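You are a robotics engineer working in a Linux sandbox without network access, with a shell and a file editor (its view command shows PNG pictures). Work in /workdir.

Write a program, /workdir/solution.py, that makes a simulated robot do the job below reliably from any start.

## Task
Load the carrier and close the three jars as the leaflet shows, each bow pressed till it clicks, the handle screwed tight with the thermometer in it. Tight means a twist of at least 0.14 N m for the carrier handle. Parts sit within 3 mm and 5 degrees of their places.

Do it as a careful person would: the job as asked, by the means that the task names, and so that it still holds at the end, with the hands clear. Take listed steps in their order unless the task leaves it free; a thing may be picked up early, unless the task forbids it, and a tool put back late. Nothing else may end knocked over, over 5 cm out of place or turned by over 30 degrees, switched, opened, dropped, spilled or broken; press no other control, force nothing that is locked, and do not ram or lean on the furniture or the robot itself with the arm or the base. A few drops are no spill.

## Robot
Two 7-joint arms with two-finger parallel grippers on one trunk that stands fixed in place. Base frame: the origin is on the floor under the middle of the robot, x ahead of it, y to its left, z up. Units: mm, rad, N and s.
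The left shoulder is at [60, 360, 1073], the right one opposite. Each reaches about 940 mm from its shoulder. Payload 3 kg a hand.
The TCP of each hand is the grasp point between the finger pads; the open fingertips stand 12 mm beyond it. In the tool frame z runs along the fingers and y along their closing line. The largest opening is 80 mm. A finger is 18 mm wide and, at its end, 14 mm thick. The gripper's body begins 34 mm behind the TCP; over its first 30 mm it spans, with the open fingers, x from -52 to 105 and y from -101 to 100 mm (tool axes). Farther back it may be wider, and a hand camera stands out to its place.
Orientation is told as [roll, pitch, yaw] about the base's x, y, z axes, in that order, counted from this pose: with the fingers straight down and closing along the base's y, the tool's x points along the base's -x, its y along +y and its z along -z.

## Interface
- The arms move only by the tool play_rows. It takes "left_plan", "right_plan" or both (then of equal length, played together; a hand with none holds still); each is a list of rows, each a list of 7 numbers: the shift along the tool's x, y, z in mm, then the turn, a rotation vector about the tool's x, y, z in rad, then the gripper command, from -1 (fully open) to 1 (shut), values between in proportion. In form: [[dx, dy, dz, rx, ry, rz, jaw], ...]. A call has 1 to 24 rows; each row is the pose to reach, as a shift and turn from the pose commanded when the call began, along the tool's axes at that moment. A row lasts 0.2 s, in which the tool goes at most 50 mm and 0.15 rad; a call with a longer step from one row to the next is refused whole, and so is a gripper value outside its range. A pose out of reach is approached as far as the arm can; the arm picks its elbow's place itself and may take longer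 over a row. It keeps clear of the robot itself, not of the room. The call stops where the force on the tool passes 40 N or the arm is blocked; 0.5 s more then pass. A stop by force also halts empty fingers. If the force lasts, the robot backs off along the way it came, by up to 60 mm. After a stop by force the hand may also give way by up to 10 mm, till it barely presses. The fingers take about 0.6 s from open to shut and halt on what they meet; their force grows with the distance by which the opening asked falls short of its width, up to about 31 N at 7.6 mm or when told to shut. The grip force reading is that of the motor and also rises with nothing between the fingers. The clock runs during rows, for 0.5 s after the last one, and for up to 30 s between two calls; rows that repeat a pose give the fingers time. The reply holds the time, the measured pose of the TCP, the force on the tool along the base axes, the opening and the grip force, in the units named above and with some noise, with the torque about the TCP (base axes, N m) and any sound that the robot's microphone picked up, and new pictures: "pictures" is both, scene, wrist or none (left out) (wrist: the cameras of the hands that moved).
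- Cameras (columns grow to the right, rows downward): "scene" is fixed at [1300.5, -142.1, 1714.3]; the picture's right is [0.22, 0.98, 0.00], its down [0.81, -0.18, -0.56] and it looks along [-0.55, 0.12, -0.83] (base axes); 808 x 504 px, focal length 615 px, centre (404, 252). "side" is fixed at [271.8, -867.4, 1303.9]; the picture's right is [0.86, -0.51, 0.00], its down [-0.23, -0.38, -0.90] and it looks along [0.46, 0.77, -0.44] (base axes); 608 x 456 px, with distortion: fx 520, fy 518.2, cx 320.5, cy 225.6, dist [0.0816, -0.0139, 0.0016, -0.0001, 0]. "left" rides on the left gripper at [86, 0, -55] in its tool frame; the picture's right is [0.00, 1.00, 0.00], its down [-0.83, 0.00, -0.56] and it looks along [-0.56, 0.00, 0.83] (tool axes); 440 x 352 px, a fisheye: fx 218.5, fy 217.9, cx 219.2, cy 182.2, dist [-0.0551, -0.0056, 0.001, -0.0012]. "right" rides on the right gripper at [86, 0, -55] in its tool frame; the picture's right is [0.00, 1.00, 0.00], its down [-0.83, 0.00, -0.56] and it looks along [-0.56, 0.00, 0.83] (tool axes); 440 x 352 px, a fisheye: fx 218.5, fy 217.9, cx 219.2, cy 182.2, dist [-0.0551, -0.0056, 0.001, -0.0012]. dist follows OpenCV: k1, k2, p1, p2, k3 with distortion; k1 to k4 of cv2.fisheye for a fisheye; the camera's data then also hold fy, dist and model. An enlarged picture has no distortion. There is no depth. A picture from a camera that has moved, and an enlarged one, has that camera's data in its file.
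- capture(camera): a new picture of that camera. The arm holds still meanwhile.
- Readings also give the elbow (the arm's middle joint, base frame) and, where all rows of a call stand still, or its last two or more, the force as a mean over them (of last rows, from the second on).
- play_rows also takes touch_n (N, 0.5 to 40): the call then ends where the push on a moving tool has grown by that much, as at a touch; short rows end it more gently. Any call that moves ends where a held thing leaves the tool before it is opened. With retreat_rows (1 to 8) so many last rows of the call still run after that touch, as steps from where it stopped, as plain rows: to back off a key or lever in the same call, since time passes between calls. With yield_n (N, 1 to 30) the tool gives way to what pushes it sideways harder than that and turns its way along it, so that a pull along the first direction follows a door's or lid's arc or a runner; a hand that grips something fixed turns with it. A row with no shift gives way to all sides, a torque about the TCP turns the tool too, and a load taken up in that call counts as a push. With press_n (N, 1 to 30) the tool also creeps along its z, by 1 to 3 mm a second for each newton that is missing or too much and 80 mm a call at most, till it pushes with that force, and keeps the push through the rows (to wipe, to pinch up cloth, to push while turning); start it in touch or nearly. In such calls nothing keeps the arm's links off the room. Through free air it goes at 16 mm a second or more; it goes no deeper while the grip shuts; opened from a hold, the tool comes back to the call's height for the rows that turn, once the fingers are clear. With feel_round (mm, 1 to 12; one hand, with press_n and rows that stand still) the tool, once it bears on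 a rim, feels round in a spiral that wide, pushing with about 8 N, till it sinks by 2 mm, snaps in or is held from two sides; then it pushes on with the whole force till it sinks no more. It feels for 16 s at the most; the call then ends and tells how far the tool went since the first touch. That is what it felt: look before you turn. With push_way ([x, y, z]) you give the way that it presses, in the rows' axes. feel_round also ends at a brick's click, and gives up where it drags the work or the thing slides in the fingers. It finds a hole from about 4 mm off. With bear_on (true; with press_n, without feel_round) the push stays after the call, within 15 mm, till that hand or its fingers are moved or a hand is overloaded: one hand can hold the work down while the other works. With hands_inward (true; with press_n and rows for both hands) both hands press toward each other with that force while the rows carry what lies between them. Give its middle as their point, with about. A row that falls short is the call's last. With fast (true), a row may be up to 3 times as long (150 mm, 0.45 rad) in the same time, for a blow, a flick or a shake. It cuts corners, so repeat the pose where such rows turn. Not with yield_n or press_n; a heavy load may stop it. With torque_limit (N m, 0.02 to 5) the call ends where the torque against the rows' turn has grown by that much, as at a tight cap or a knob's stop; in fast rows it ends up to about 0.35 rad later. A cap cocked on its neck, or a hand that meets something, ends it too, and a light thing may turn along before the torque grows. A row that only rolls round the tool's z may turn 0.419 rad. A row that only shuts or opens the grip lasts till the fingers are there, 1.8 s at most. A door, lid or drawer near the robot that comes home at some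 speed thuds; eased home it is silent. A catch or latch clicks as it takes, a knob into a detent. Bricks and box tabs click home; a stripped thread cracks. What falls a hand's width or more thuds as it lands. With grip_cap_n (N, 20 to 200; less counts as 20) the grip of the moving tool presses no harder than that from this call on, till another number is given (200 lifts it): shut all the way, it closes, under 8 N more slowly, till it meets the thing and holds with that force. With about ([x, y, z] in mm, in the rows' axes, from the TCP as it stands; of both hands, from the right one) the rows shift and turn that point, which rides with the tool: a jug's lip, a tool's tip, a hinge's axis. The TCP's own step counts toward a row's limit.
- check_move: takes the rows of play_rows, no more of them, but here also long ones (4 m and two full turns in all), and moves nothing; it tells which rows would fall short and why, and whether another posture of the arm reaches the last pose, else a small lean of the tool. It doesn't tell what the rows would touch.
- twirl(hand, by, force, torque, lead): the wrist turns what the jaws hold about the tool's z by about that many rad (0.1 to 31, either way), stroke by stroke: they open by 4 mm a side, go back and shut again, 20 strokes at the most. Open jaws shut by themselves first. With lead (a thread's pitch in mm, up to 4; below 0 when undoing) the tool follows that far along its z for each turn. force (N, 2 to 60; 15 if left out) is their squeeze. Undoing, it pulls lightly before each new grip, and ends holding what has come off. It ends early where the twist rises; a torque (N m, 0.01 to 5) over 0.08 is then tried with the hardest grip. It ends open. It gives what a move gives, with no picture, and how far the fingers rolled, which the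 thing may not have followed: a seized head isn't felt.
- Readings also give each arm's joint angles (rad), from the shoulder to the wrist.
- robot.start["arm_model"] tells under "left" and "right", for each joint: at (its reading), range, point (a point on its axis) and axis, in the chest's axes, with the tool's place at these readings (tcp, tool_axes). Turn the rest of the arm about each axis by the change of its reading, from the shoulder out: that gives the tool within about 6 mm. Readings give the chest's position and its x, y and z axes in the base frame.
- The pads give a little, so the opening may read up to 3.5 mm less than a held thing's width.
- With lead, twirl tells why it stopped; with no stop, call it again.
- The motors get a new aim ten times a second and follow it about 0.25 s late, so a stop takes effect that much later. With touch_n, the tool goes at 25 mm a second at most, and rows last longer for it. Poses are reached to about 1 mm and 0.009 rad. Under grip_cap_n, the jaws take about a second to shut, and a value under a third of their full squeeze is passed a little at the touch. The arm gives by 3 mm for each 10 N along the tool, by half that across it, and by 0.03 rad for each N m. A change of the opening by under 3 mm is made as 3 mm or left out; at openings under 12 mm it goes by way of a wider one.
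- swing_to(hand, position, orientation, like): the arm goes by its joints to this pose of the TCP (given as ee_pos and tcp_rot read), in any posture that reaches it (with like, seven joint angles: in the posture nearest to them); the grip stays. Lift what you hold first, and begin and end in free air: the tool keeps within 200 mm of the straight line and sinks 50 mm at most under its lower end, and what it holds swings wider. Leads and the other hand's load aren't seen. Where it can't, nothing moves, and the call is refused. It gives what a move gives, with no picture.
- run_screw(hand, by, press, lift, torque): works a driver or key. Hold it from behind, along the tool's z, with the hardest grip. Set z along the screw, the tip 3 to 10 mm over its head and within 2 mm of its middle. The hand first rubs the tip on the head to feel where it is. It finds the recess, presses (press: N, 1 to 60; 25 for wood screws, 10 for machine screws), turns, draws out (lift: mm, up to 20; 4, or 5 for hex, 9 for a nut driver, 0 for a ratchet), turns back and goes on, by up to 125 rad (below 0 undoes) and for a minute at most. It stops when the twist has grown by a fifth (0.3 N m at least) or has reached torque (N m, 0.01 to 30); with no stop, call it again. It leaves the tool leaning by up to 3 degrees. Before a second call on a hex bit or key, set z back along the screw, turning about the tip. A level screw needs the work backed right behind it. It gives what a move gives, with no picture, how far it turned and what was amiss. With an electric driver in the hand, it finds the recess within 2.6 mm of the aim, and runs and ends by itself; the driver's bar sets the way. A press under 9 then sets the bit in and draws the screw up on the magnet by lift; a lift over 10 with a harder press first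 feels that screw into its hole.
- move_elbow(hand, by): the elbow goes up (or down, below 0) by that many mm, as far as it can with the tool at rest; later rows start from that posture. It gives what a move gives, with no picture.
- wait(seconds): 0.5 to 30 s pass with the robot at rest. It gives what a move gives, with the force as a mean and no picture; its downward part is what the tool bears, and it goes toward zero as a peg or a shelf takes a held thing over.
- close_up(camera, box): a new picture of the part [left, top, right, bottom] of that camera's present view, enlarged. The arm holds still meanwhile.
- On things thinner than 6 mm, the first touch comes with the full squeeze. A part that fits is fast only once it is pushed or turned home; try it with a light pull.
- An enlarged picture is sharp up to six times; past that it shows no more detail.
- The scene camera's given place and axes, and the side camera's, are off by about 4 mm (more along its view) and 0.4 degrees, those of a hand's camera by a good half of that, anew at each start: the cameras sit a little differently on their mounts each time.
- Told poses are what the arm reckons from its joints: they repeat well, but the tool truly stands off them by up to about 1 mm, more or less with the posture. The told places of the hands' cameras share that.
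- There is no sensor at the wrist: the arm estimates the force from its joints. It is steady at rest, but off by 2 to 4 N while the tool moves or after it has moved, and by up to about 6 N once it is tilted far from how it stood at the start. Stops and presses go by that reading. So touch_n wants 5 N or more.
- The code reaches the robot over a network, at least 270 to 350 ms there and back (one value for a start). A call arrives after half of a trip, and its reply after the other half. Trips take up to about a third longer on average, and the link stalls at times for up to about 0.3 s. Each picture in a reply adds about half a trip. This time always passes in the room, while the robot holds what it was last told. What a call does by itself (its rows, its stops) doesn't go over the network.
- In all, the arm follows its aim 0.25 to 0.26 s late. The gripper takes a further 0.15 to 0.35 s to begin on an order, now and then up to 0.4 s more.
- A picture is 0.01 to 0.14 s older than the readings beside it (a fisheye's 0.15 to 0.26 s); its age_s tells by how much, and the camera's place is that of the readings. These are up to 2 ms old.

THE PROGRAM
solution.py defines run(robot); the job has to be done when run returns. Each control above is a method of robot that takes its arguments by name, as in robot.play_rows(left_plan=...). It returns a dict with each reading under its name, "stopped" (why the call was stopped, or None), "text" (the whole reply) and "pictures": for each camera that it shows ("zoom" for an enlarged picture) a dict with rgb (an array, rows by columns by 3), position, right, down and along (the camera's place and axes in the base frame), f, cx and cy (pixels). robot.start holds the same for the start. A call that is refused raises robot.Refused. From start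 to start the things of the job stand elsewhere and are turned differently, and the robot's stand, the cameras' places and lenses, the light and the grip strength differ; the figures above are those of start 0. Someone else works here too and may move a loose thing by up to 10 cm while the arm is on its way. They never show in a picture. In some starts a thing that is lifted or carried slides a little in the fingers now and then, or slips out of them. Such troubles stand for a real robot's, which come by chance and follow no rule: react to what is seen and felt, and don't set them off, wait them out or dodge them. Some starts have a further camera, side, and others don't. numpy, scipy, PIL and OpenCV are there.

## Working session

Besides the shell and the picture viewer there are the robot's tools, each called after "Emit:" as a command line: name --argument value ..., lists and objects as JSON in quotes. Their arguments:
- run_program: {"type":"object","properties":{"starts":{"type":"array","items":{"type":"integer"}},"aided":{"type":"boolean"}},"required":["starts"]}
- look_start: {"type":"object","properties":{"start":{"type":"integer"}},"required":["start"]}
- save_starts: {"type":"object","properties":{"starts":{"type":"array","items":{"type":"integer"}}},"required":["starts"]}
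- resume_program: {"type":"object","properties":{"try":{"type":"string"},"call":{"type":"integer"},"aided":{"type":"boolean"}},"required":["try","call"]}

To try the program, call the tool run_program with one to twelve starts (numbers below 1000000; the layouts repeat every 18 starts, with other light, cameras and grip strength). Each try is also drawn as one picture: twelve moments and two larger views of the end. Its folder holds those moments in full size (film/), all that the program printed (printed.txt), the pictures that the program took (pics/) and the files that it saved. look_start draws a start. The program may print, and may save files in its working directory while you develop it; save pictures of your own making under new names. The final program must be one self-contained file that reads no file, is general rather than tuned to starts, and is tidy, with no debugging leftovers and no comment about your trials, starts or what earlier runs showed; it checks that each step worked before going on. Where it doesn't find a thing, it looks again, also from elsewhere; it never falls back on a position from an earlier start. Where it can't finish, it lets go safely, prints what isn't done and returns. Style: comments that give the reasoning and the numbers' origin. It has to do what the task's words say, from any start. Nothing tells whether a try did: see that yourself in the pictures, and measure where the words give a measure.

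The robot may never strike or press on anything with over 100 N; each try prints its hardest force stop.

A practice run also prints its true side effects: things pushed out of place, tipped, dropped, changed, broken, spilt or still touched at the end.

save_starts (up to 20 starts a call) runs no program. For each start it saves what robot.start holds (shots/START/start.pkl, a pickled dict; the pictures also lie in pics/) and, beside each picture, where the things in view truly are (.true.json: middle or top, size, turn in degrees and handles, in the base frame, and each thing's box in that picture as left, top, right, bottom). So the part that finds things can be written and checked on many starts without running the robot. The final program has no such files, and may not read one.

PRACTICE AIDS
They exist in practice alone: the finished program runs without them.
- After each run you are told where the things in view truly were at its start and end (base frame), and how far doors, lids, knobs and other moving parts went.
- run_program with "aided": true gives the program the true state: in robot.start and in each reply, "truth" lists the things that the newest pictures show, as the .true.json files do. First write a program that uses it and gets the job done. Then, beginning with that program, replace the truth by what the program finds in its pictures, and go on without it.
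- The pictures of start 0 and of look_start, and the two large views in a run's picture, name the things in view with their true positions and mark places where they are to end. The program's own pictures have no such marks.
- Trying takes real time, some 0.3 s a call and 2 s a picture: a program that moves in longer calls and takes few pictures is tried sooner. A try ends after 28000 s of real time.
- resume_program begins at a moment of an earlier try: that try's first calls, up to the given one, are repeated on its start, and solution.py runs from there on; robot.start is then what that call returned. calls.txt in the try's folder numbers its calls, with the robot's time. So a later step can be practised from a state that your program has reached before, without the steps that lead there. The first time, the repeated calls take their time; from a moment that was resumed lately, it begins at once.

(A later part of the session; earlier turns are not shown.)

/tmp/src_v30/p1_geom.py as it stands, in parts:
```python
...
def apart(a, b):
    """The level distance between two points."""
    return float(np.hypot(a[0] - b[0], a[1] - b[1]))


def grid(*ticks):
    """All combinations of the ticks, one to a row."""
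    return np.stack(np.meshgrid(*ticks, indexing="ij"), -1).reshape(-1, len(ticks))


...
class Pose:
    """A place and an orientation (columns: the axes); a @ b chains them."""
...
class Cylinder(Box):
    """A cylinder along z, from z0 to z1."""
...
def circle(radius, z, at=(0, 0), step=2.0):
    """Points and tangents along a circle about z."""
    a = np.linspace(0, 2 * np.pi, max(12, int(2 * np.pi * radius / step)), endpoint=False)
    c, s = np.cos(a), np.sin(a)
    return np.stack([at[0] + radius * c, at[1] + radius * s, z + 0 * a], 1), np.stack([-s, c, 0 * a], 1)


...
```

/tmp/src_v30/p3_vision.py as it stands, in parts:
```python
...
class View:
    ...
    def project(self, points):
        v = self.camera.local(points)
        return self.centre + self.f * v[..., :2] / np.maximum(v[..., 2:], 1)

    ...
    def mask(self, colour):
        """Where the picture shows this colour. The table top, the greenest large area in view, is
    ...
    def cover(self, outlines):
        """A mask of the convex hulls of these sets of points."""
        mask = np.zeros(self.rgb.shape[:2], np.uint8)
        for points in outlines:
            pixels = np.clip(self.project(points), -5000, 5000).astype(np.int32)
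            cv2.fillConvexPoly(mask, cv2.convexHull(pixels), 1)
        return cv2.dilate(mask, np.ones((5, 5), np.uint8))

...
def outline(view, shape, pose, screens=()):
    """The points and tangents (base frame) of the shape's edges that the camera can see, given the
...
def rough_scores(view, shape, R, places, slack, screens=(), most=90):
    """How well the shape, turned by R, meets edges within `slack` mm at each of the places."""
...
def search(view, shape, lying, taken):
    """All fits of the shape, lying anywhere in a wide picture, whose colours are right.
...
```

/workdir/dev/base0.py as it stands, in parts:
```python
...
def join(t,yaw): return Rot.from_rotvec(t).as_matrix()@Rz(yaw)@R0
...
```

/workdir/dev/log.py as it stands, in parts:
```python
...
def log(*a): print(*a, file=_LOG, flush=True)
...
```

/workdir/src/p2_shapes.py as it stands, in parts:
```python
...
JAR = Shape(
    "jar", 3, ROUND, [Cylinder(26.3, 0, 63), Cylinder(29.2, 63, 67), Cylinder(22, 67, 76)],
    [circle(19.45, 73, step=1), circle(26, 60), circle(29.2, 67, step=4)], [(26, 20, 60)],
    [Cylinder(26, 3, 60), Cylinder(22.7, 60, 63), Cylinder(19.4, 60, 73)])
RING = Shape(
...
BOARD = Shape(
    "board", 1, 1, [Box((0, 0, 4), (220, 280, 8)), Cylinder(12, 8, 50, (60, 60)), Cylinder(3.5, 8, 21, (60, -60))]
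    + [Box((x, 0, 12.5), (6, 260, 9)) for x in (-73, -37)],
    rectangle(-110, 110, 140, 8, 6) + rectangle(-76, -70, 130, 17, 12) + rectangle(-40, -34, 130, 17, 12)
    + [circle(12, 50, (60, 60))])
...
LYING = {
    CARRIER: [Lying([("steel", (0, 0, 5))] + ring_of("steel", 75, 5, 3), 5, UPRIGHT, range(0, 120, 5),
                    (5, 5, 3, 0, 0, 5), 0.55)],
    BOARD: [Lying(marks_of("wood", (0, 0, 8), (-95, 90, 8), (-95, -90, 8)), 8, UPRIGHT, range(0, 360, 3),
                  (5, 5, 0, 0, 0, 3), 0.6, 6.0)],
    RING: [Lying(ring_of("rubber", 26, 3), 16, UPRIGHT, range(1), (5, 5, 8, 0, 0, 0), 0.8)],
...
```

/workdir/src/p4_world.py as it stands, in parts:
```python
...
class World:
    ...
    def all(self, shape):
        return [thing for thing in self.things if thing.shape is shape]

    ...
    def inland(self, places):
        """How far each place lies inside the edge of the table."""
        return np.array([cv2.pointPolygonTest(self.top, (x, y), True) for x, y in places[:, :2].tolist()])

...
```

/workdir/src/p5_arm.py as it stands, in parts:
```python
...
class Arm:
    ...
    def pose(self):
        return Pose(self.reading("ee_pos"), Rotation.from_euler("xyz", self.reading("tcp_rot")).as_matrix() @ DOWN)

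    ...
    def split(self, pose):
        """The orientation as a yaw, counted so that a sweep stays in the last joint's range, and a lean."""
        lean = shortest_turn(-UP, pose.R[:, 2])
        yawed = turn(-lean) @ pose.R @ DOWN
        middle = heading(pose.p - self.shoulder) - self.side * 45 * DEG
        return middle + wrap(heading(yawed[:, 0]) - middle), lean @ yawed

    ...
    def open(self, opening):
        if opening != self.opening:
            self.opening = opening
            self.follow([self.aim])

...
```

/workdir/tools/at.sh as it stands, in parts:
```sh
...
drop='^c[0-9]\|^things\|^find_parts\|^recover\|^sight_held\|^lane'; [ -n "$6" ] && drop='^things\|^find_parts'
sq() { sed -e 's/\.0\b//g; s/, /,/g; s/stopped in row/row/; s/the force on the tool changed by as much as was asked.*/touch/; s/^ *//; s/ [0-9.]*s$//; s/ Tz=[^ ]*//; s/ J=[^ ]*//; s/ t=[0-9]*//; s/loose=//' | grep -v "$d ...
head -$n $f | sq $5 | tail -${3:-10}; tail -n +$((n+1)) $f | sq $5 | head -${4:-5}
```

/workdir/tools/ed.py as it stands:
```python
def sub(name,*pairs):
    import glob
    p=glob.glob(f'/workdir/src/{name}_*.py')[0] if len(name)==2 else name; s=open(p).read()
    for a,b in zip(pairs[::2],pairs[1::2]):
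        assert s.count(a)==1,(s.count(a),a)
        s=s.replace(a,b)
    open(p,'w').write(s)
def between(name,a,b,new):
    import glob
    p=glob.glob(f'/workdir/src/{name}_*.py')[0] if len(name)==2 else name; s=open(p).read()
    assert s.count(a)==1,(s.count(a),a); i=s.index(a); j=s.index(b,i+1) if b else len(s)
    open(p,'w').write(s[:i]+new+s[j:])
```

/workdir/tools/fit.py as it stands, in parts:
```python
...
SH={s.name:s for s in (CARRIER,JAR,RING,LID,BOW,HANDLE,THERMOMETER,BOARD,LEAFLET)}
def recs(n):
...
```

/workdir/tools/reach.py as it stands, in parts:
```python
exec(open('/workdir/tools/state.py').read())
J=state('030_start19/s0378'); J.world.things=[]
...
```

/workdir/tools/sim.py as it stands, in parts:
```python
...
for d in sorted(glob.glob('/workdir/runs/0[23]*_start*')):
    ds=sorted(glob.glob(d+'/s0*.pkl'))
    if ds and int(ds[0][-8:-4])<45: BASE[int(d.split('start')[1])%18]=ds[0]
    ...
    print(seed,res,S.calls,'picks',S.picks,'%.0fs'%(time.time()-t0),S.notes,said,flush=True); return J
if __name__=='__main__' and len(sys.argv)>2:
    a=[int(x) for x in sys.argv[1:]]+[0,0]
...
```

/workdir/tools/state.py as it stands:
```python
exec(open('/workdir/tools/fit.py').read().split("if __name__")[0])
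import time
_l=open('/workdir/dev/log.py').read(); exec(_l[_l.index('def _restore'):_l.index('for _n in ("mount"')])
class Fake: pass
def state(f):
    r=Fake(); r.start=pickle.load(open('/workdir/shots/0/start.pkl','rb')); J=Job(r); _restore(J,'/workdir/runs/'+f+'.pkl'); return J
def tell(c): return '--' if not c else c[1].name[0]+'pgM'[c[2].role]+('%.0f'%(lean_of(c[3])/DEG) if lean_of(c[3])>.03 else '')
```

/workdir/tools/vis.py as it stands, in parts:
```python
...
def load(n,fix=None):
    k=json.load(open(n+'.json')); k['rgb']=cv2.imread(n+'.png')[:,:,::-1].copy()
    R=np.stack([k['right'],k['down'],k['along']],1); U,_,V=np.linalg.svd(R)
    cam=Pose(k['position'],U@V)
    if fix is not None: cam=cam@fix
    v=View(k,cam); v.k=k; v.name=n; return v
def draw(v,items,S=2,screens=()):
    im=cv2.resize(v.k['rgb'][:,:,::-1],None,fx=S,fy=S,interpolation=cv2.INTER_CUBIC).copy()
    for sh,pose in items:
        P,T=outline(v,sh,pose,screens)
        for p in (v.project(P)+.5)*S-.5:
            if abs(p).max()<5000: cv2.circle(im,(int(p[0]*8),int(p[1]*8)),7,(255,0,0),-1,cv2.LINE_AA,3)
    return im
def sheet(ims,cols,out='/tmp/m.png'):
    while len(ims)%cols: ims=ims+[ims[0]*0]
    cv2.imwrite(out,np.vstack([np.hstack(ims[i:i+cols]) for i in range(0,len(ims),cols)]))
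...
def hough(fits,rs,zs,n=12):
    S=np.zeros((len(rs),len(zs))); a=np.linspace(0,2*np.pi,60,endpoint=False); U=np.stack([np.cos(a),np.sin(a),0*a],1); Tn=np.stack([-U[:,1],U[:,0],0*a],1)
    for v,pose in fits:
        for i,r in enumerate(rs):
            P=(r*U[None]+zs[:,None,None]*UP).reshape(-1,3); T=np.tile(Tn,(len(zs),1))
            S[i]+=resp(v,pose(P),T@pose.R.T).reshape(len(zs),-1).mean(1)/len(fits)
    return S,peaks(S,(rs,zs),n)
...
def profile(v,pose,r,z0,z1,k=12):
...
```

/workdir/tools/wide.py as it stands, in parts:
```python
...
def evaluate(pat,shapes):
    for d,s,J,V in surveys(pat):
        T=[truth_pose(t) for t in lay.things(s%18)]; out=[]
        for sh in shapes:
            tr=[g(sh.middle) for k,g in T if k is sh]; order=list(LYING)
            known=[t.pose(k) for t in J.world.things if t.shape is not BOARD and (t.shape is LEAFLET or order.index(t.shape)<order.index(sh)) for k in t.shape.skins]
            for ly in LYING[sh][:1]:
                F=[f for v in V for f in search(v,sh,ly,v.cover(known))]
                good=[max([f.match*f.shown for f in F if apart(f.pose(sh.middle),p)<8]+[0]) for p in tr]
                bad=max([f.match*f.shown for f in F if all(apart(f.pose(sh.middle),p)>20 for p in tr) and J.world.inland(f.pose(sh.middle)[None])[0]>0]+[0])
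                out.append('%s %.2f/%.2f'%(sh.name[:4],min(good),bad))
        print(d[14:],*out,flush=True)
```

View /tmp/m.png

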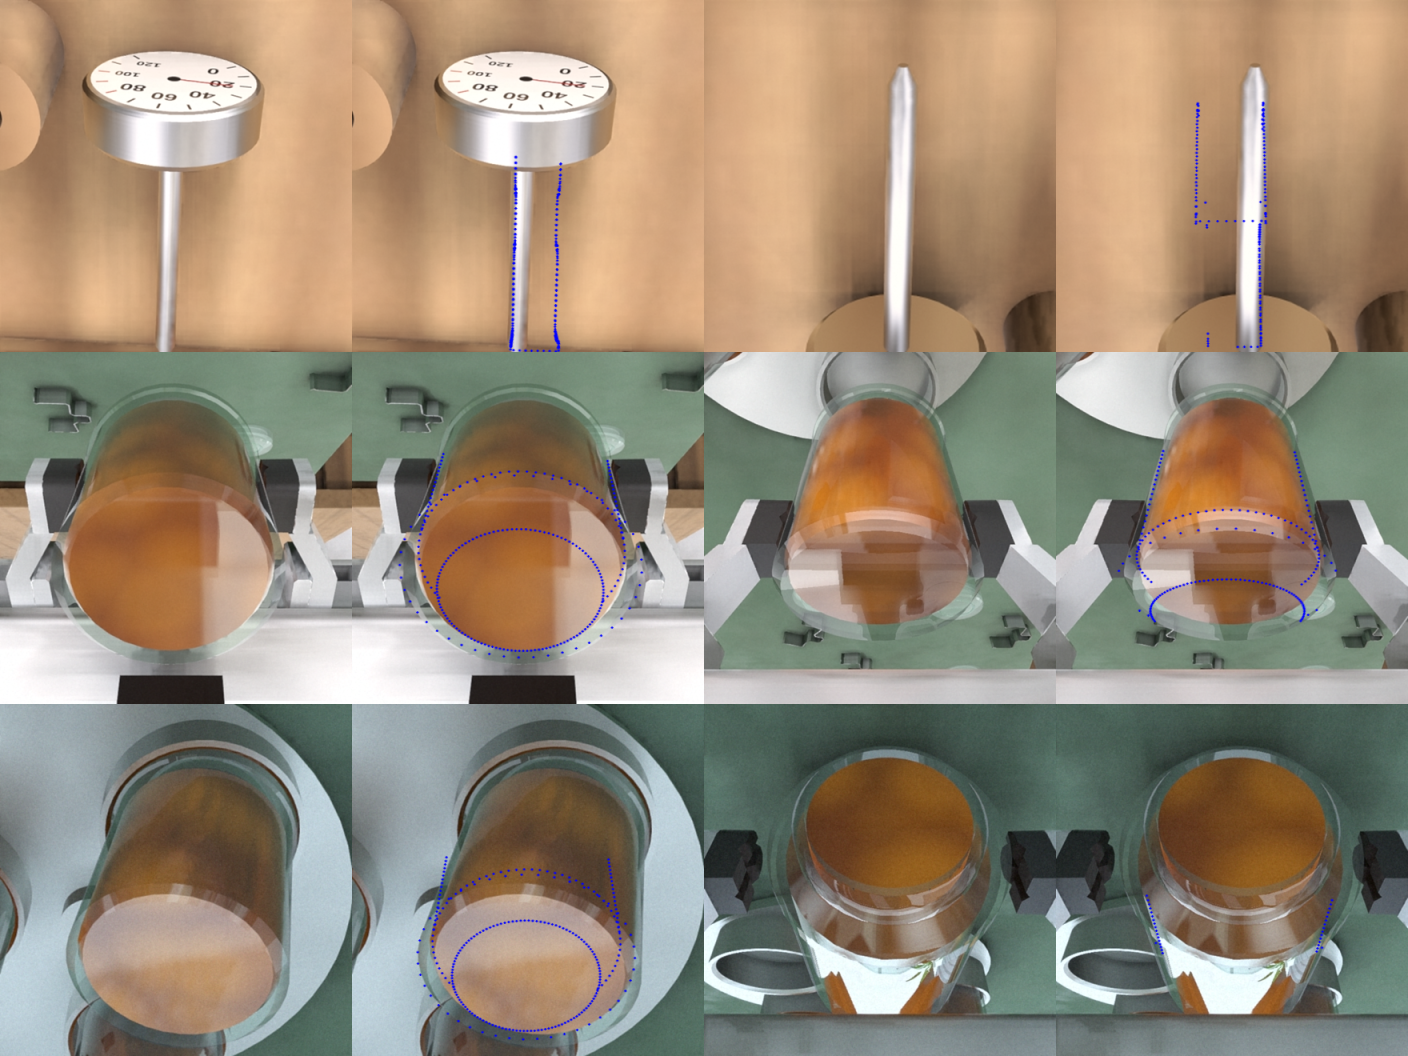

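```bash
cd /workdir; sed -n '560,610p' runs/031_start0/log.txt | sed -e 's/\.0\b//g; s/, /,/g; s/^ *//; s/ Tz=[^ ]*//; s/ J=[^ ]*//; s/ t=[0-9]*//; s/loose=//; s/things.*handle@[^ ]*/things/' | grep -v "^find_parts" | cut -c1-130 | grep -v "^c.* r=.-*[0-9]*,2[0-9],"; sed -n '175,612p' runs/031_start4/log.txt | grep -v "^ *c[0-9]\|things\|find_parts" | sed -e 's/\.0\b//g; s/, /,/g; s/^ *//; s/loose=//' | grep "^pick\|^lose\|^visit" | head -20 | cut -c1-60 | tr '\n' ';'
```

```text
c433 l 3  p=[804.9,361.7,839.9] r=[0,-0,-168] F=[-0.7,-0.9,1] w=78.3  
c434 l 8 {'touch_n': 8} p=[804.7,361.1,766.2] r=[0,-0,-168] F=[0.6,-0.9,1.4] w=78.3  
c435 l 4 {'touch_n': 8} p=[804.9,361.2,754.3] r=[0,-0,-168] F=[-0.8,0.1,1.6] w=78.3  
v113 bow [2,0.5,2,0,2,0] m=0.89/1 at=[798.3,360.1,746.3] d=[-0.2,-0.1,0.3] rot=[0,0,-0] 0.1s
c437 l 1  p=[805,361.2,754.5] r=[0,-0,-168] F=[-0.9,0.2,1.6] w=62.9  
GOT bow@[798,360,746] left role=1 spot=[0,0,-11] lean=0 w=62.9 in tool [-0.5,0,8.2]
hand_over left
DROP bow from [798,360,746] row 3
c438 l 7  p=[797.1,353.3,877.1] r=[0,-3,-164] F=[0.4,0.2,-0.4] w=68.9  heard: thud
c439 l 1  p=[797.2,352.9,877.2] r=[0,-3,-164] F=[1.3,-0.1,0] w=77.7  
TROUBLE in hand_over after c439: the bow slipped from the left hand
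recover 
c440 l 1  p=[796.9,353.2,896.7] r=[0,-3,-164] F=[0.9,-0.7,-0.6] w=77.7  
lose bow@[790,351,869]
things thermometer@[767,-331,769] bow@[763,-76,767] bow@[801,360,746]
pick bow@[763,-76,767],bow@[801,360,746]
c443 l 5  p=[807.1,361.4,855.9] r=[0,-0,-169] F=[-0.2,-1.1,0.5] w=77.7  
v115 bow [4,0.5,4,0,4,0] m=0.93/1 at=[800.2,360.5,745.8] d=[-0.9,-0,-0.6] rot=[0,0,0.1] 0.2s
c445 l 1  p=[806.3,361.6,840.4] r=[-0,0,-169] F=[0.2,0,-0.6] w=77.7  
c446 l 8 {'touch_n': 8} p=[806.1,361.6,766] r=[-0,0,-169] F=[0.5,-1.2,1.2] w=77.7  
c447 l 4 {'touch_n': 8} p=[806.2,361.9,754] r=[-0,0,-169] F=[-0.3,-1,0.3] w=77.7  
v116 bow [2,0.5,2,0,2,0] m=0.91/1 at=[799.9,360.2,746.2] d=[-0.3,-0.2,0.3] rot=[0,-0,-0] 0.1s
c449 l 1  p=[806.2,362.1,754] r=[-0,0,-169] F=[-0.3,-0.9,0.4] w=62.9  
GOT bow@[800,361,746] left role=1 spot=[0,0,-11] lean=0 w=62.9 in tool [-0.3,0,7.8]
hand_over left
c450 l 20  p=[702,244.8,877.5] r=[0,-37,-104] F=[0.2,0.5,-0.7] w=62.9  
c451 l 3  p=[679.8,219.5,877.6] r=[-0,-45,-90] F=[0.1,1.7,-0.2] w=62.9  
c452 r 18  p=[679.7,152.7,933.9] r=[0,-45,90] F=[-3,-2,-3.1] w=32.5  
sight_held right bow@[680,210,876]
v117 bow [2,3,3,2.5,1.5,1.5] m=0.94/1 at=[679.7,211.2,876.8] d=[-0.4,1.6,0.3] rot=[0.2,0.2,0.3] 3.2s
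c454 r 1  p=[679.8,178.6,909.7] r=[0,-45,90] F=[-2.4,-2.5,-0.2] w=32.5  
c455 r 1  p=[679.9,178.6,910] r=[0,-45,90] F=[-2.2,-2.6,0] w=32.5  
c456 r 1  p=[680.1,179,908.6] r=[1,-46,90] F=[-3.1,-2.5,0.4] w=32.5  
c457 r 7 {'touch_n': 8} p=[679.5,196.7,891.6] r=[1,-46,90] F=[-2.2,-1.8,1.6] w=32.5  
c458 r 1  p=[679.8,196.8,891.7] r=[1,-45,90] F=[-2.2,-1.3,0.8] w=15.3  
c459 l 1  p=[679.9,220.1,877.1] r=[-0,-45,-90] F=[0,0.7,0] w=79.8  
c460 l 2  p=[680.1,262,919.6] r=[-0,-45,-90] F=[0.1,0.4,-0.4] w=79.8  
c461 l 8  p=[620.1,539.6,999.1] r=[0,-0,-90] F=[0.7,-1.2,-0.3] w=79.8  
put_on right bow
c462 r 11  p=[727.9,-39.8,891] r=[0,0,59] F=[-4.7,-0.8,-2.6] w=15.3  
v118 carrier [3,3,0.7,0,0,2] m=0.89/1 at=[671.6,-39.5,751.9] d=[-0.4,0.3,-0.3] rot=[-0,-0,-0.1] 0.2s
sight_held right bow@[728,-40,870]
v119 bow [1,2,2,2.5,1.5,1.5] m=0.91/1 at=[727.6,-40.1,871.4] d=[-0.1,0.1,1.6] rot=[-0,0.1,0.1] 1.4s
c465 r 1  p=[727.9,-39.6,891] r=[0,0,59] F=[-4.7,-0.6,-2.9] w=15.3  
c466 r 2 {'touch_n': 8} p=[728.1,-40.8,877.1] r=[0,0,59] F=[-2.8,-0.2,0.7] w=15.3  
c467 r 1  p=[728.2,-40.5,872.8] r=[0,0,59] F=[-4.3,-1.1,0.9] w=15.3  
c468 r 1  p=[728.1,-40.4,872.8] r=[-0,1,59] F=[-2.3,-1.3,-2.1] w=15.3  
press_bow right 
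c469 r 15 {'touch_n': 6} p=[728,-39.6,845] r=[-0,1,59] F=[-1.3,-1.6,0.5] w=15.3  
lose jar@[670,63,827];pick jar@[649,-153,768];lose jar@[649,-153,768];pick jar@[611,-246,777];lose jar@[611,-246,777];pick jar@[672,-207,768];lose jar@[672,-207,768];pick jar@[739,-327,768];lose jar@[737,-328,774];pick jar@[748,-340,769];lose jar@[748,-340,769];pick jar@[755,-325,768];lose jar@[755,-325,768];pick jar@[739,-326,768];lose jar@[737,-326,774];pick jar@[608,-313,776];lose jar@[608,-313,776];pick jar@[614,-242,777];lose jar@[614,-242,777];pick jar@[673,-207,769];
```

```bash
cd /workdir; grep -n "GOT jar.*role=[12]" runs/03[01]_*/log.txt | cut -c1-110; sed -n '590,612p' runs/031_start4/log.txt | grep "v1[0-9][0-9]" | cut -c1-120; python3 tools/fit.py 4 031_start4/v129 031_start4/v130 031_start4/v131:1 031_start4/v031
```

```text
runs/030_start19/log.txt:158:  GOT jar@[919.0, 379.0, 778.0] left role=2 spot=[0.0, 0.0, 50.0] lean=20 w=56.5 
runs/030_start21/log.txt:154:  GOT jar@[950.0, 322.0, 779.0] left role=2 spot=[0.0, 0.0, 50.0] lean=40 w=56.8 
runs/030_start24/log.txt:132:  GOT jar@[852.0, 46.0, 779.0] left role=2 spot=[0.0, 0.0, 50.0] lean=20 w=57.2 i
runs/031_start1/log.txt:134:  GOT jar@[918.0, 381.0, 779.0] left role=2 spot=[0.0, 0.0, 50.0] lean=20 w=56.4 i
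runs/031_start10/log.txt:200:  GOT jar@[653.0, 189.0, 768.0] left role=1 spot=[0.0, 0.0, 26.0] lean=3 w=55.2 i
runs/031_start3/log.txt:125:  GOT jar@[639.0, 187.0, 769.0] left role=1 spot=[0.0, 0.0, 26.0] lean=3 w=54.0 in
runs/031_start3/log.txt:148:  GOT jar@[637.0, 185.0, 768.0] left role=1 spot=[0.0, 0.0, 26.0] lean=3 w=54.0 in
runs/031_start3/log.txt:173:  GOT jar@[664.0, 188.0, 769.0] left role=1 spot=[0.0, 0.0, 26.0] lean=3 w=54.0 in
runs/031_start3/log.txt:216:  GOT jar@[951.0, 320.0, 779.0] left role=2 spot=[0.0, 0.0, 50.0] lean=40 w=56.8 i
runs/031_start4/log.txt:612:  GOT jar@[742.0, 147.0, 769.0] left role=1 spot=[0.0, 0.0, 26.0] lean=3 w=55.1 in
runs/031_start6/log.txt:227:  GOT jar@[851.0, 46.0, 778.0] left role=2 spot=[0.0, 0.0, 50.0] lean=20 w=56.9 in
runs/031_start7/log.txt:164:  GOT jar@[749.0, 327.0, 769.0] left role=1 spot=[0.0, 0.0, 26.0] lean=3 w=54.0 in
runs/031_start7/log.txt:187:  GOT jar@[782.0, 338.0, 768.0] left role=1 spot=[0.0, 0.0, 26.0] lean=3 w=54.0 in
runs/031_start9/log.txt:248:  GOT jar@[902.0, 159.0, 778.0] left role=2 spot=[0.0, 0.0, 50.0] lean=30 w=57.6 i
  v131 jar loose=[4.0, 0.5, 4.0, 0.0, 4.0, 0.0] m=0.51/1.0 at=[741.9, 147.0, 768.7] d=[-1.5, -2.7, 0.1] rot=[0.0, 0.1, 1
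  v131 jar loose=[4.0, 4.0, 4.0, 6.0, 6.0, 0.0] m=0.43/1.0 at=[743.0, 148.4, 772.8] d=[-0.4, -1.3, 4.3] rot=[8.7, -2.0, 
  v131 jar loose=[4.0, 0.5, 4.0, 0.0, 4.0, 0.0] m=0.50/1.0 at=[741.8, 146.9, 768.6] d=[-1.2, -1.5, 0.1] rot=[0.0, 0.1, 2
  v131 jar loose=[4.0, 0.5, 4.0, 0.0, 4.0, 0.0] m=0.48/1.0 at=[741.8, 146.6, 768.4] d=[-0.2, 2.3, -0.1] rot=[0.0, 0.0, 0
  v132 jar loose=[2.0, 0.5, 2.0, 0.0, 2.0, 0.0] m=0.42/1.0 at=[742.2, 147.0, 768.8] d=[0.4, 0.1, 0.1] rot=[0.0, 0.0, 0.7
```

View /tmp/m.png

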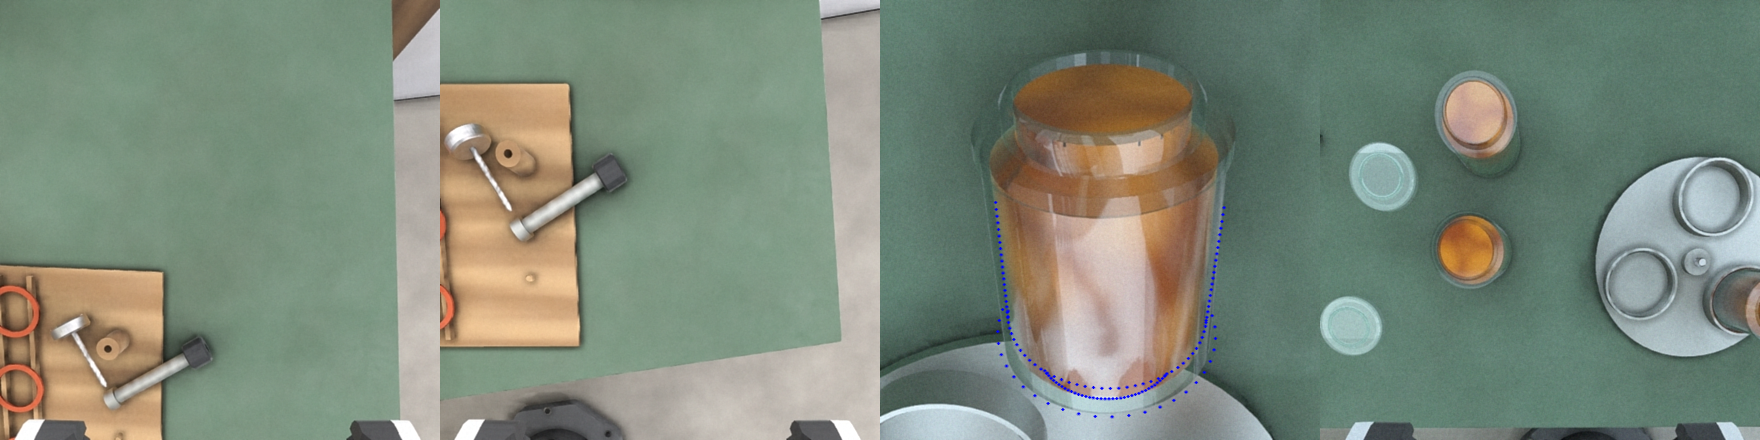

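```bash
cd /workdir; cat > /tmp/a.py <<'E'
exec(open('/workdir/tools/fit.py').read().split("if __name__")[0])
import re
L=[]
for d in sorted(glob.glob('/workdir/runs/031_start*')):
    lines=open(d+'/log.txt').read().split('\n')
    for i,l in enumerate(lines):
        if 'GOT jar' in l and 'role=1' in l:
            vs=sorted({m for x in lines[i-22:i] for m in re.findall(r'^  (v\d+) jar',x)})[-2:]
            for vn in vs:
                r=max(recs(d+'/'+vn),key=lambda r:r['match']); v=load(d+'/'+vn); v.eye=v.camera.p
                print(d[-9:],vn,round(r['match'],2),end='; ')
            r=max(recs(d+'/'+vs[0]),key=lambda r:r['match']); v=load(d+'/'+vs[0]); v.eye=v.camera.p
            L.append((v,r['fit']))
sheet([profile(v,p,36,-8,84,5) for v,p in L],4)
E
python3 /tmp/a.py
```

```text
1_start10 v041 0.76; 1_start10 v042 0.74; 31_start3 v030 0.81; 31_start3 v031 0.7; 31_start3 v033 0.8; 31_start3 v034 0.65; 31_start3 v036 0.6; 31_start3 v037 0.78; 31_start4 v131 0.51; 31_start4 v132 0.42; 31_start7 v035 0.8; 31_start7 v036 0.88; 31_start7 v039 0.75; 31_start7 v040 0.82; 
```

View /tmp/m.png

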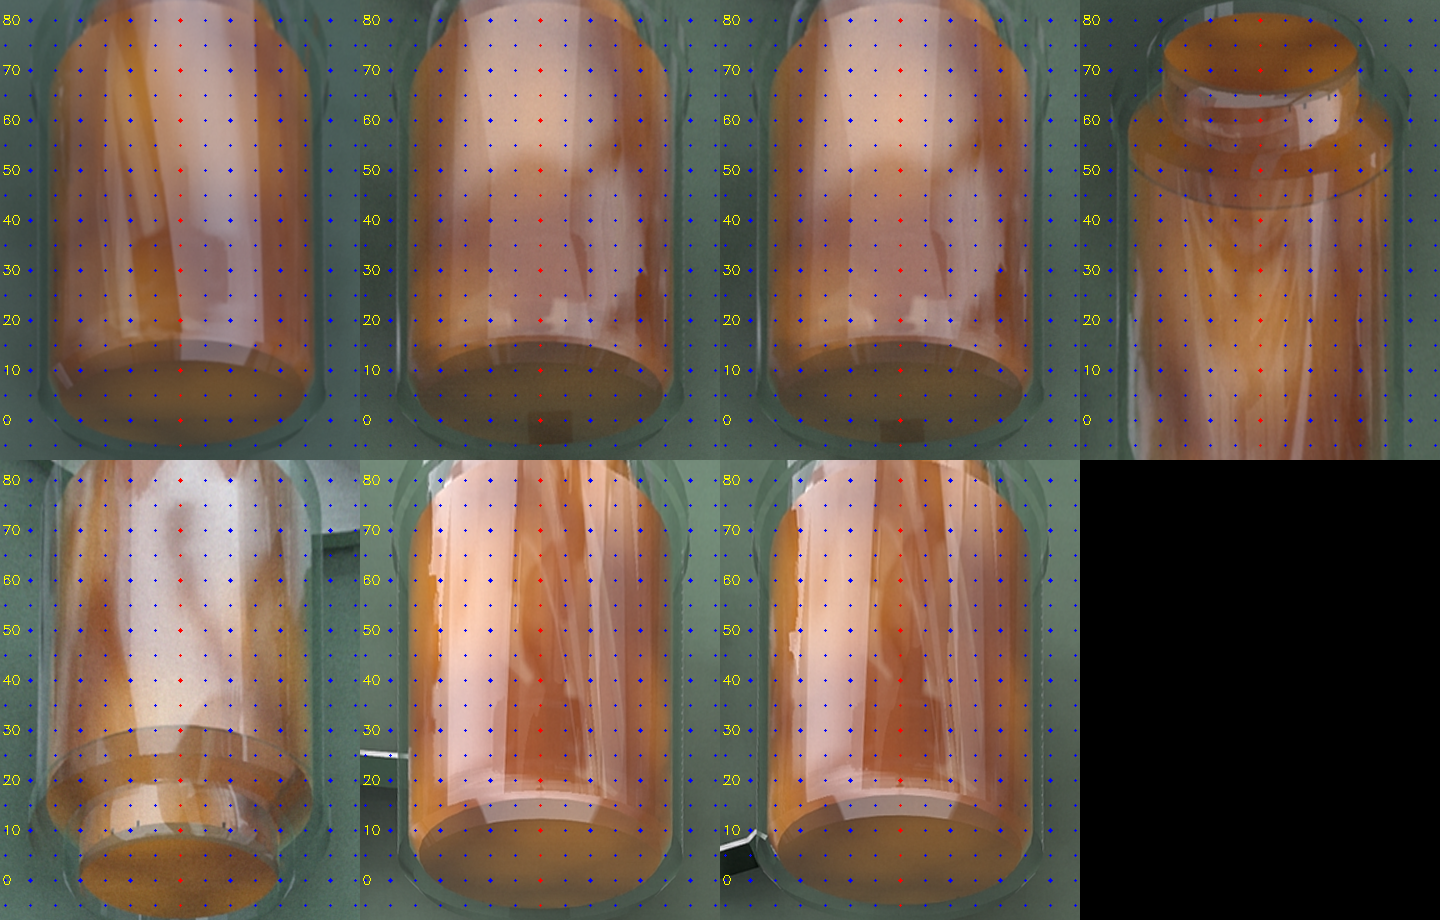

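```bash
cd /workdir; cat >> /tmp/a.py <<'E'
F=[L[i] for i in (0,1,2,5,6)]
print(hough(F,np.arange(20,30,.25),np.arange(-2,12,.25),5)[1])
print(hough(F,np.arange(16,31,.25),np.arange(52,80,.25),6)[1])
print(hough([L[3]],np.arange(16,31,.25),np.arange(52,80,.25),6)[1])
E
python3 /tmp/a.py | tail -3 | cut -c1-600
```

```text
1_start10 v041 0.76; 1_start10 v042 0.74; 31_start3 v030 0.81; 31_start3 v031 0.7; 31_start3 v033 0.8; 31_start3 v034 0.65; 31_start3 v036 0.6; 31_start3 v037 0.78; 31_start4 v131 0.51; 31_start4 v132 0.42; 31_start7 v035 0.8; 31_start7 v036 0.88; 31_start7 v039 0.75; 31_start7 v040 0.82; [(24.5, 4.25, 0.95), (21.75, 2.5, 0.68), (28.0, 2.75, 0.62), (26.75, 4.75, 0.6), (28.25, 4.0, 0.47)]
[(19.5, 72.75, 0.6), (25.5, 60.75, 0.54), (26.0, 60.0, 0.54), (22.25, 70.0, 0.54), (23.5, 66.75, 0.54), (20.5, 70.75, 0.54)]
[(19.0, 73.25, 1.15), (16.75, 74.25, 1.02), (19.5, 76.0, 1.0), (29.0, 67.75, 0.8), (21.25, 75.25, 0.76), (20.75, 76.75, 0.69)]
```

```bash
cd /workdir; python3 - <<'E'
exec(open('/workdir/tools/ed.py').read())
sub('p2','''[circle(19.45, 73, step=1), circle(26, 60), circle(29.2, 67, step=4)], [(26, 20, 60)],
    [Cylinder(26, 3, 60),''','''[circle(19.45, 73, step=1), circle(26, 60), circle(29.2, 67, step=4), circle(24.5, 4.2)], [(26, 20, 60)],
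    [Cylinder(26, 4.2, 60),''')
E
cat > tools/lost.py <<'E'
# for each "lose" in the logs: the wide views taken, and where the part was then gripped
exec(open('/workdir/tools/state.py').read())
import re
def episodes(pat,kind):
    for d in sorted(glob.glob('/workdir/runs/'+pat)):
        if not os.path.exists(d+'/log.txt'): continue
        lines=open(d+'/log.txt').read().split('\n'); dumps=sorted(int(f[-8:-4]) for f in glob.glob(d+'/s0*.pkl'))
        tracked={int(f[-7:-4]) for f in glob.glob(d+'/v*.pkl')}; call=view=0; open_=None
        for l in lines:
            if m:=re.match(r'    c(\d+)',l): call=int(m[1])
            if m:=re.match(r'  v(\d+)',l): view=int(m[1])
            if l.startswith('lose '+kind) and not open_:
                ws=[]; n=view+1
                while n not in tracked and os.path.exists(d+'/v%03d.png'%n): ws.append(n); n+=1
                open_=(d,max(k for k in dumps if k<=call),ws,np.array(eval(l.split('@')[1])))
            if open_ and l.startswith('  GOT '+kind):
                p=np.array(eval(l.split('@')[1].split(']')[0]+']'))
                if open_[2]: yield (*open_,p)
                open_=None
def rate(pat,kind,most=3):
    sh=SH[kind]
    for d,k,ws,near,p in episodes(pat,kind):
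        J=state(d[14:]+'/s%04d'%k); W=J.world; gone=W.astray or [min((t for t in W.all(sh) if not t.base),key=lambda t:apart(t.middle,near),default=None)]
        W.things=[t for t in W.things if t not in gone]; out=[]
        known=[t.pose(s) for t in W.things if t.shape is not BOARD for s in t.shape.skins]
        for n in ws[:most]:
            v=load(d+'/v%03d'%n); row=[]
            for ly in LYING[sh]:
                F=[f for f in search(v,sh,ly,v.cover(known)) if W.inland(f.pose(sh.middle)[None])[0]>0 and all(apart(f.pose(sh.middle),t.middle)>30 for t in W.all(sh))]
                row.append('%.2f/%.2f'%(max([f.match for f in F if apart(f.pose(sh.middle),p)<12]+[0]),max([f.match for f in F if apart(f.pose(sh.middle),p)>25]+[0])))
            out.append('v%d '%n+' '.join(row).replace('0.00','-').replace('0.','.'))
        print(d[14:],p.astype(int),*out,sep=' | ',flush=True)
if __name__=='__main__':
    for kind in sys.argv[2:]: print(kind); rate(sys.argv[1],kind)
E
time python3 tools/lost.py '031*' jar
```

```text
jar
031_start0 | [872 313 779] | v32 .69/- -/-
031_start10 | [585 -78 778] | v17 .79/- -/.46
031_start10 | [674 202 778] | v31 .81/- -/-
031_start10 | [653 189 768] | v40 -/- .62/-
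031_start13 | [630 404 778] | v26 .77/- -/-
031_start13 | [637 282 778] | v29 .77/- -/-
031_start13 | [754 167 778] | v38 .80/- -/-
031_start2 | [ 601 -580  779] | v26 -/.76 -/-
031_start2 | [601 449 779] | v29 -/.86 -/.51
031_start2 | [ 604 -651  779] | v38 .86/- -/.56
031_start2 | [ 604 -612  778] | v41 .84/- -/.53
031_start2 | [ 605 -609  779] | v44 .85/- -/.50
031_start2 | [ 610 -495  778] | v47 .86/- -/.48
031_start2 | [714 -36 799] | v56 -/- -/- | v57 -/- -/- | v58 -/- -/.38
031_start3 | [833 248 778] | v17 -/- -/.51
031_start3 | [639 187 769] | v28 -/- .58/- | v29 -/- .63/-
031_start3 | [637 185 768] | v32 -/- .56/-
031_start3 | [664 188 769] | v35 -/- .51/-
031_start4 | [700 208 778] | v31 .76/- -/-
031_start4 | [742 147 769] | v40 -/- -/- | v41 -/- .63/- | v42 -/- -/.35
031_start5 | [584 127 778] | v20 .85/- -/-
031_start5 | [687 211 778] | v29 .77/- -/-
031_start6 | [679 212 779] | v22 .76/- -/-
031_start6 | [777 131 779] | v31 .75/- -/-
031_start6 | [796 119 779] | v34 .86/- -/-
031_start6 | [796 119 779] | v37 .94/- -/-
031_start6 | [796 117 779] | v40 .83/- -/-
031_start6 | [841 129 779] | v49 .81/- -/-
031_start6 | [799  94 779] | v52 .85/- -/-
031_start7 | [749 327 769] | v34 .24/- .62/-
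031_start7 | [782 338 768] | v37 .33/- .44/- | v38 -/- .64/-
031_start7 | [677 183 778] | v42 .75/- -/-
031_start9 | [642 307 779] | v32 .65/- -/-
031_start9 | [631 161 778] | v49 .81/- -/-
real	0m22.678s
user	0m22.606s
sys	0m0.166s
```

```bash
cd /workdir; cat > /tmp/a.py <<'E'
exec(open('/workdir/tools/fit.py').read().split("if __name__")[0])
ims=[];ms=[]
for n,p in (('10/v040',(653,189)),('3/v028',(639,187)),('3/v032',(637,185)),('3/v035',(664,188)),('4/v041',(742,147)),('4/v040',(742,147)),('7/v034',(749,327)),('7/v037',(782,338)),('2/v038',(700,-330))):
    v=load('/workdir/runs/031_start'+n); c=np.clip(v.project(np.array([*p,768.])).astype(int),60,380)
    im=v.k['rgb'][c[1]-60:c[1]+60,c[0]-60:c[0]+60,::-1]
    m=np.dstack([v.mask('wood'),v.mask('fruit')//3,v.mask('rubber')])[c[1]-60:c[1]+60,c[0]-60:c[0]+60]
    ims.append(cv2.resize(im,None,fx=1.6,fy=1.6)); ms.append(cv2.resize(m,None,fx=1.6,fy=1.6,interpolation=0))
sheet(ims+ms,9)
E
python3 /tmp/a.py
```

```text
(no output)
```

View /tmp/m.png

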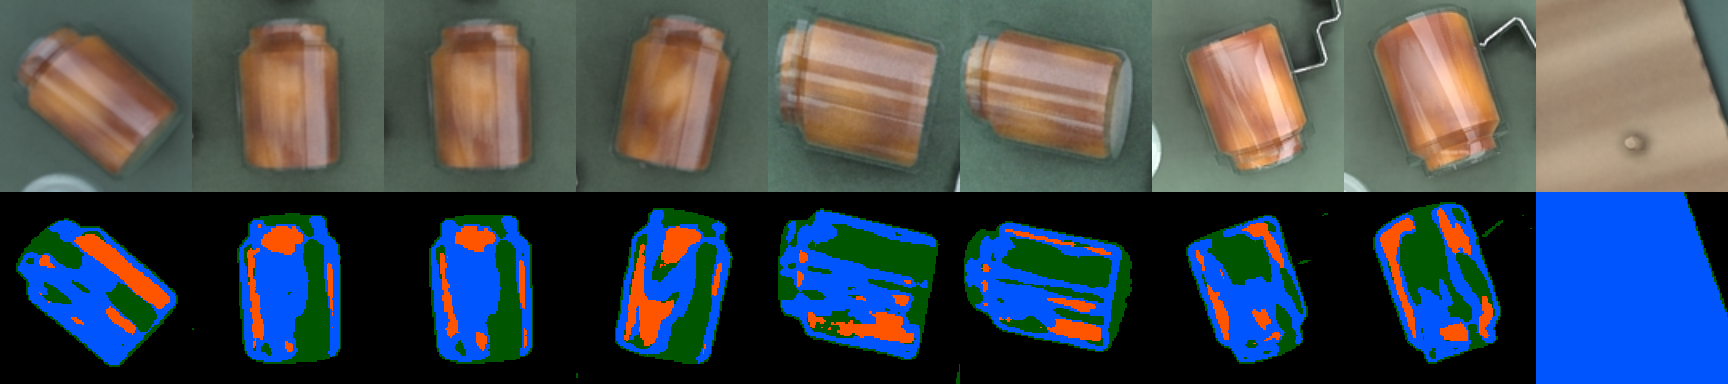

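```bash
cd /workdir; python3 - <<'E'
exec(open('/workdir/tools/ed.py').read())
sub('p2','''[circle(19.45, 73, step=1), circle(26, 60), circle(29.2, 67, step=4), circle(24.5, 4.2)], [(26, 20, 60)],
    [Cylinder(26, 4.2, 60),''','''[circle(19.45, 73, step=1), circle(26, 60), circle(29.2, 67, step=4), circle(24.5, 4.2, step=1.5)],
    [(26, 20, 60), (19.45, 65, 73)],
    [Cylinder(24.5, 4.2, 6), Cylinder(26, 6, 60),''')
E
time python3 tools/lost.py '031*' jar | cut -c10-
```

```text
0 | [872 313 779] | v32 .70/- -/-
10 | [585 -78 778] | v17 -/- -/-
10 | [674 202 778] | v31 .81/- -/-
10 | [653 189 768] | v40 -/- .60/-
13 | [630 404 778] | v26 .76/- -/-
13 | [637 282 778] | v29 .77/- -/-
13 | [754 167 778] | v38 .81/- -/-
2 | [ 601 -580  779] | v26 -/.76 -/-
2 | [601 449 779] | v29 -/.86 -/.47
2 | [ 604 -651  779] | v38 .86/- -/.45
2 | [ 604 -612  778] | v41 .84/- -/.47
2 | [ 605 -609  779] | v44 .85/- -/.38
2 | [ 610 -495  778] | v47 .86/- -/-
2 | [714 -36 799] | v56 -/- -/- | v57 -/- -/- | v58 -/- -/.37
3 | [833 248 778] | v17 -/- -/.51
3 | [639 187 769] | v28 -/- .60/- | v29 -/- .62/-
3 | [637 185 768] | v32 -/- .58/-
3 | [664 188 769] | v35 -/- .59/-
4 | [700 208 778] | v31 .77/- -/-
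4 | [742 147 769] | v40 -/- -/- | v41 -/- .64/- | v42 -/- -/.30
5 | [584 127 778] | v20 .87/- -/-
5 | [687 211 778] | v29 .77/- -/-
6 | [679 212 779] | v22 .77/- -/-
6 | [777 131 779] | v31 .75/- -/-
6 | [796 119 779] | v34 .86/- -/-
6 | [796 119 779] | v37 .94/- -/-
6 | [796 117 779] | v40 .82/- -/-
6 | [841 129 779] | v49 .81/- -/-
6 | [799  94 779] | v52 .85/- -/-
7 | [749 327 769] | v34 -/- .65/-
7 | [782 338 768] | v37 .32/- .51/- | v38 -/- .67/-
7 | [677 183 778] | v42 .76/- -/-
9 | [642 307 779] | v32 .67/- -/-
9 | [631 161 778] | v49 .82/- -/-
real	0m22.344s
user	0m22.320s
sys	0m0.217s
```

```bash
cd /workdir; cat > /tmp/a.py <<'E'
exec(open('/workdir/tools/lost.py').read().split("if __name__")[0])
ims=[]
for pat,vn,k in (('031_start10',17,0),('031_start4',40,1),('031_start3',17,1),('031_start7',37,1)):
  for d,kk,ws,near,p in episodes(pat,'jar'):
    if vn not in ws: continue
    J=state(d[14:]+'/s%04d'%kk); W=J.world; W.things=[t for t in W.things if t not in W.astray]
    known=[t.pose(s) for t in W.things if t.shape is not BOARD for s in t.shape.skins]
    v=load(d+'/v%03d'%vn); cov=v.cover(known); F=search(v,JAR,LYING[JAR][k],cov)
    print(d[14:],p,[(f.pose(JAR.middle).astype(int).tolist(),round(f.match,2)) for f in F][:4])
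    im=draw(v,[(JAR,f.pose) for f in sorted(F,key=lambda f:-f.match)[:1]],1); im[cov>0]//=2; ims.append(im)
sheet(ims,4)
E
python3 /tmp/a.py
```

```text
031_start10 [585. -78. 778.] []
031_start4 [742. 147. 769.] []
031_start3 [833. 248. 778.] [([638, 186, 768], 0.51)]
031_start7 [782. 338. 768.] [([781, 338, 769], 0.51), ([779, 342, 771], 0.42)]
```

View /tmp/m.png

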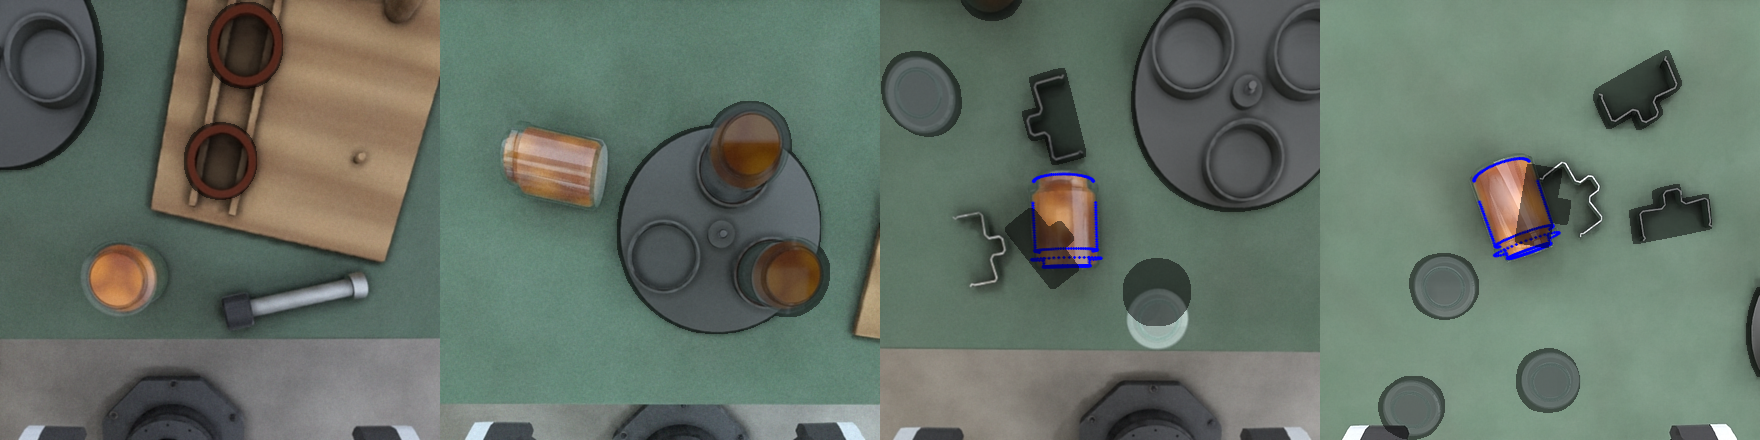

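```bash
cd /workdir; cat > /tmp/a.py <<'E'
exec(open('/workdir/tools/fit.py').read().split("if __name__")[0])
v=load('/workdir/runs/031_start10/v017'); print(v.camera.p)
G=grid(np.arange(575,596,3.),np.arange(-88,-67,3.),[740.5])
for mid in (G,np.vstack([G,G+(50,-30,0)]),np.vstack([G,G+(100,-50,0)])):
    s=rough_scores(v,JAR,np.eye(3),mid,2.1)[:len(G)]; print(s.max(),G[s.argmax()],len(outline(v,JAR,Pose(mid.mean(0)))[0]))
E
python3 /tmp/a.py
```

```text
[ 602.46 -157.35 1078.63]
0.4599059634738498 [584.  -79.  740.5] 296
0.4695873260498047 [584.  -79.  740.5] 296
0.4781062232123481 [584.  -79.  740.5] 296
```

```bash
cd /workdir; grep -n "DROP\|GOT\|^lose\|^pick\|^visit\|^check\|TROUBLE" runs/031_start0/log.txt | grep -i bow | head -24 | sed -e 's/\.0\b//g; s/, /,/g; s/^ *//' | cut -c1-90; grep -n "DROP\|GOT\|^lose\|^pick\|^visit\|^check\|TROUBLE" runs/031_start7/log.txt | grep -i ring | head -24 | tail -9 | sed -e 's/\.0\b//g; s/, /,/g; s/^ *//' | cut -c1-90
```

```text
361:pick bow@[703,436,746],bow@[793,384,746],bow@[684,214,746]
370:  GOT bow@[683,215,746] left role=1 spot=[0,0,-11] lean=0 w=62.9 in tool [-0.1,-0,7.7]
410:check right bow@[643,-88,824] 
414:pick bow@[703,436,746],bow@[793,384,746]
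425:  GOT bow@[703,437,746] left role=1 spot=[0,0,-11] lean=0 w=62.9 in tool [-0.3,-0,7.9]
442:DROP bow from [680,211,874] row 7
445:TROUBLE in put_on after c345: the bow slipped from the right hand
448:lose bow@[728,-40,870]
474:pick bow@[793,384,746],bow@[763,-76,767]
484:  GOT bow@[796,386,746] left role=2 spot=[0,0,13] lean=0 w=15.1 in tool [-0.7,-0,7.8]
486:DROP bow from [796,386,746] row 2
489:TROUBLE in put_aside after c385: the bow slipped from the left hand
492:lose bow@[796,386,832]
497:pick bow@[763,-76,767],bow@[814,374,747]
506:  GOT bow@[813,374,746] left role=2 spot=[19.3,0,0.6] lean=0 w=1.6 in tool [0.4,0,7.8]
508:DROP bow from [813,374,746] row 2
511:TROUBLE in put_aside after c399: the bow slipped from the left hand
514:lose bow@[813,374,833]
518:pick bow@[763,-76,767],bow@[859,358,747]
526:  GOT bow@[858,357,746] left role=2 spot=[19.3,0,0.6] lean=0 w=1.6 in tool [-1.2,-0,7.
528:DROP bow from [858,357,746] row 2
531:TROUBLE in put_aside after c411: the bow slipped from the left hand
534:lose bow@[857,357,833]
538:pick bow@[763,-76,767],bow@[874,351,747]
407:pick ring@[860,-179,759],ring@[735,-124,759]
417:  GOT ring@[735,-123,759] right role=0 spot=[0,26,1.5] lean=1 w=4.1 in tool [2.7,0,12.
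419:DROP ring from [735,-123,759] row 7
422:TROUBLE in put_on after c360: the ring slipped from the right hand
425:lose ring@[734,-124,834]
461:pick ring@[860,-179,759],ring@[744,-127,759]
471:  GOT ring@[744,-127,759] right role=0 spot=[0,26,1.5] lean=0 w=4.9 in tool [2.3,0,11.
488:check right ring@[655,-28,824] 
495:pick ring@[860,-179,759]
```

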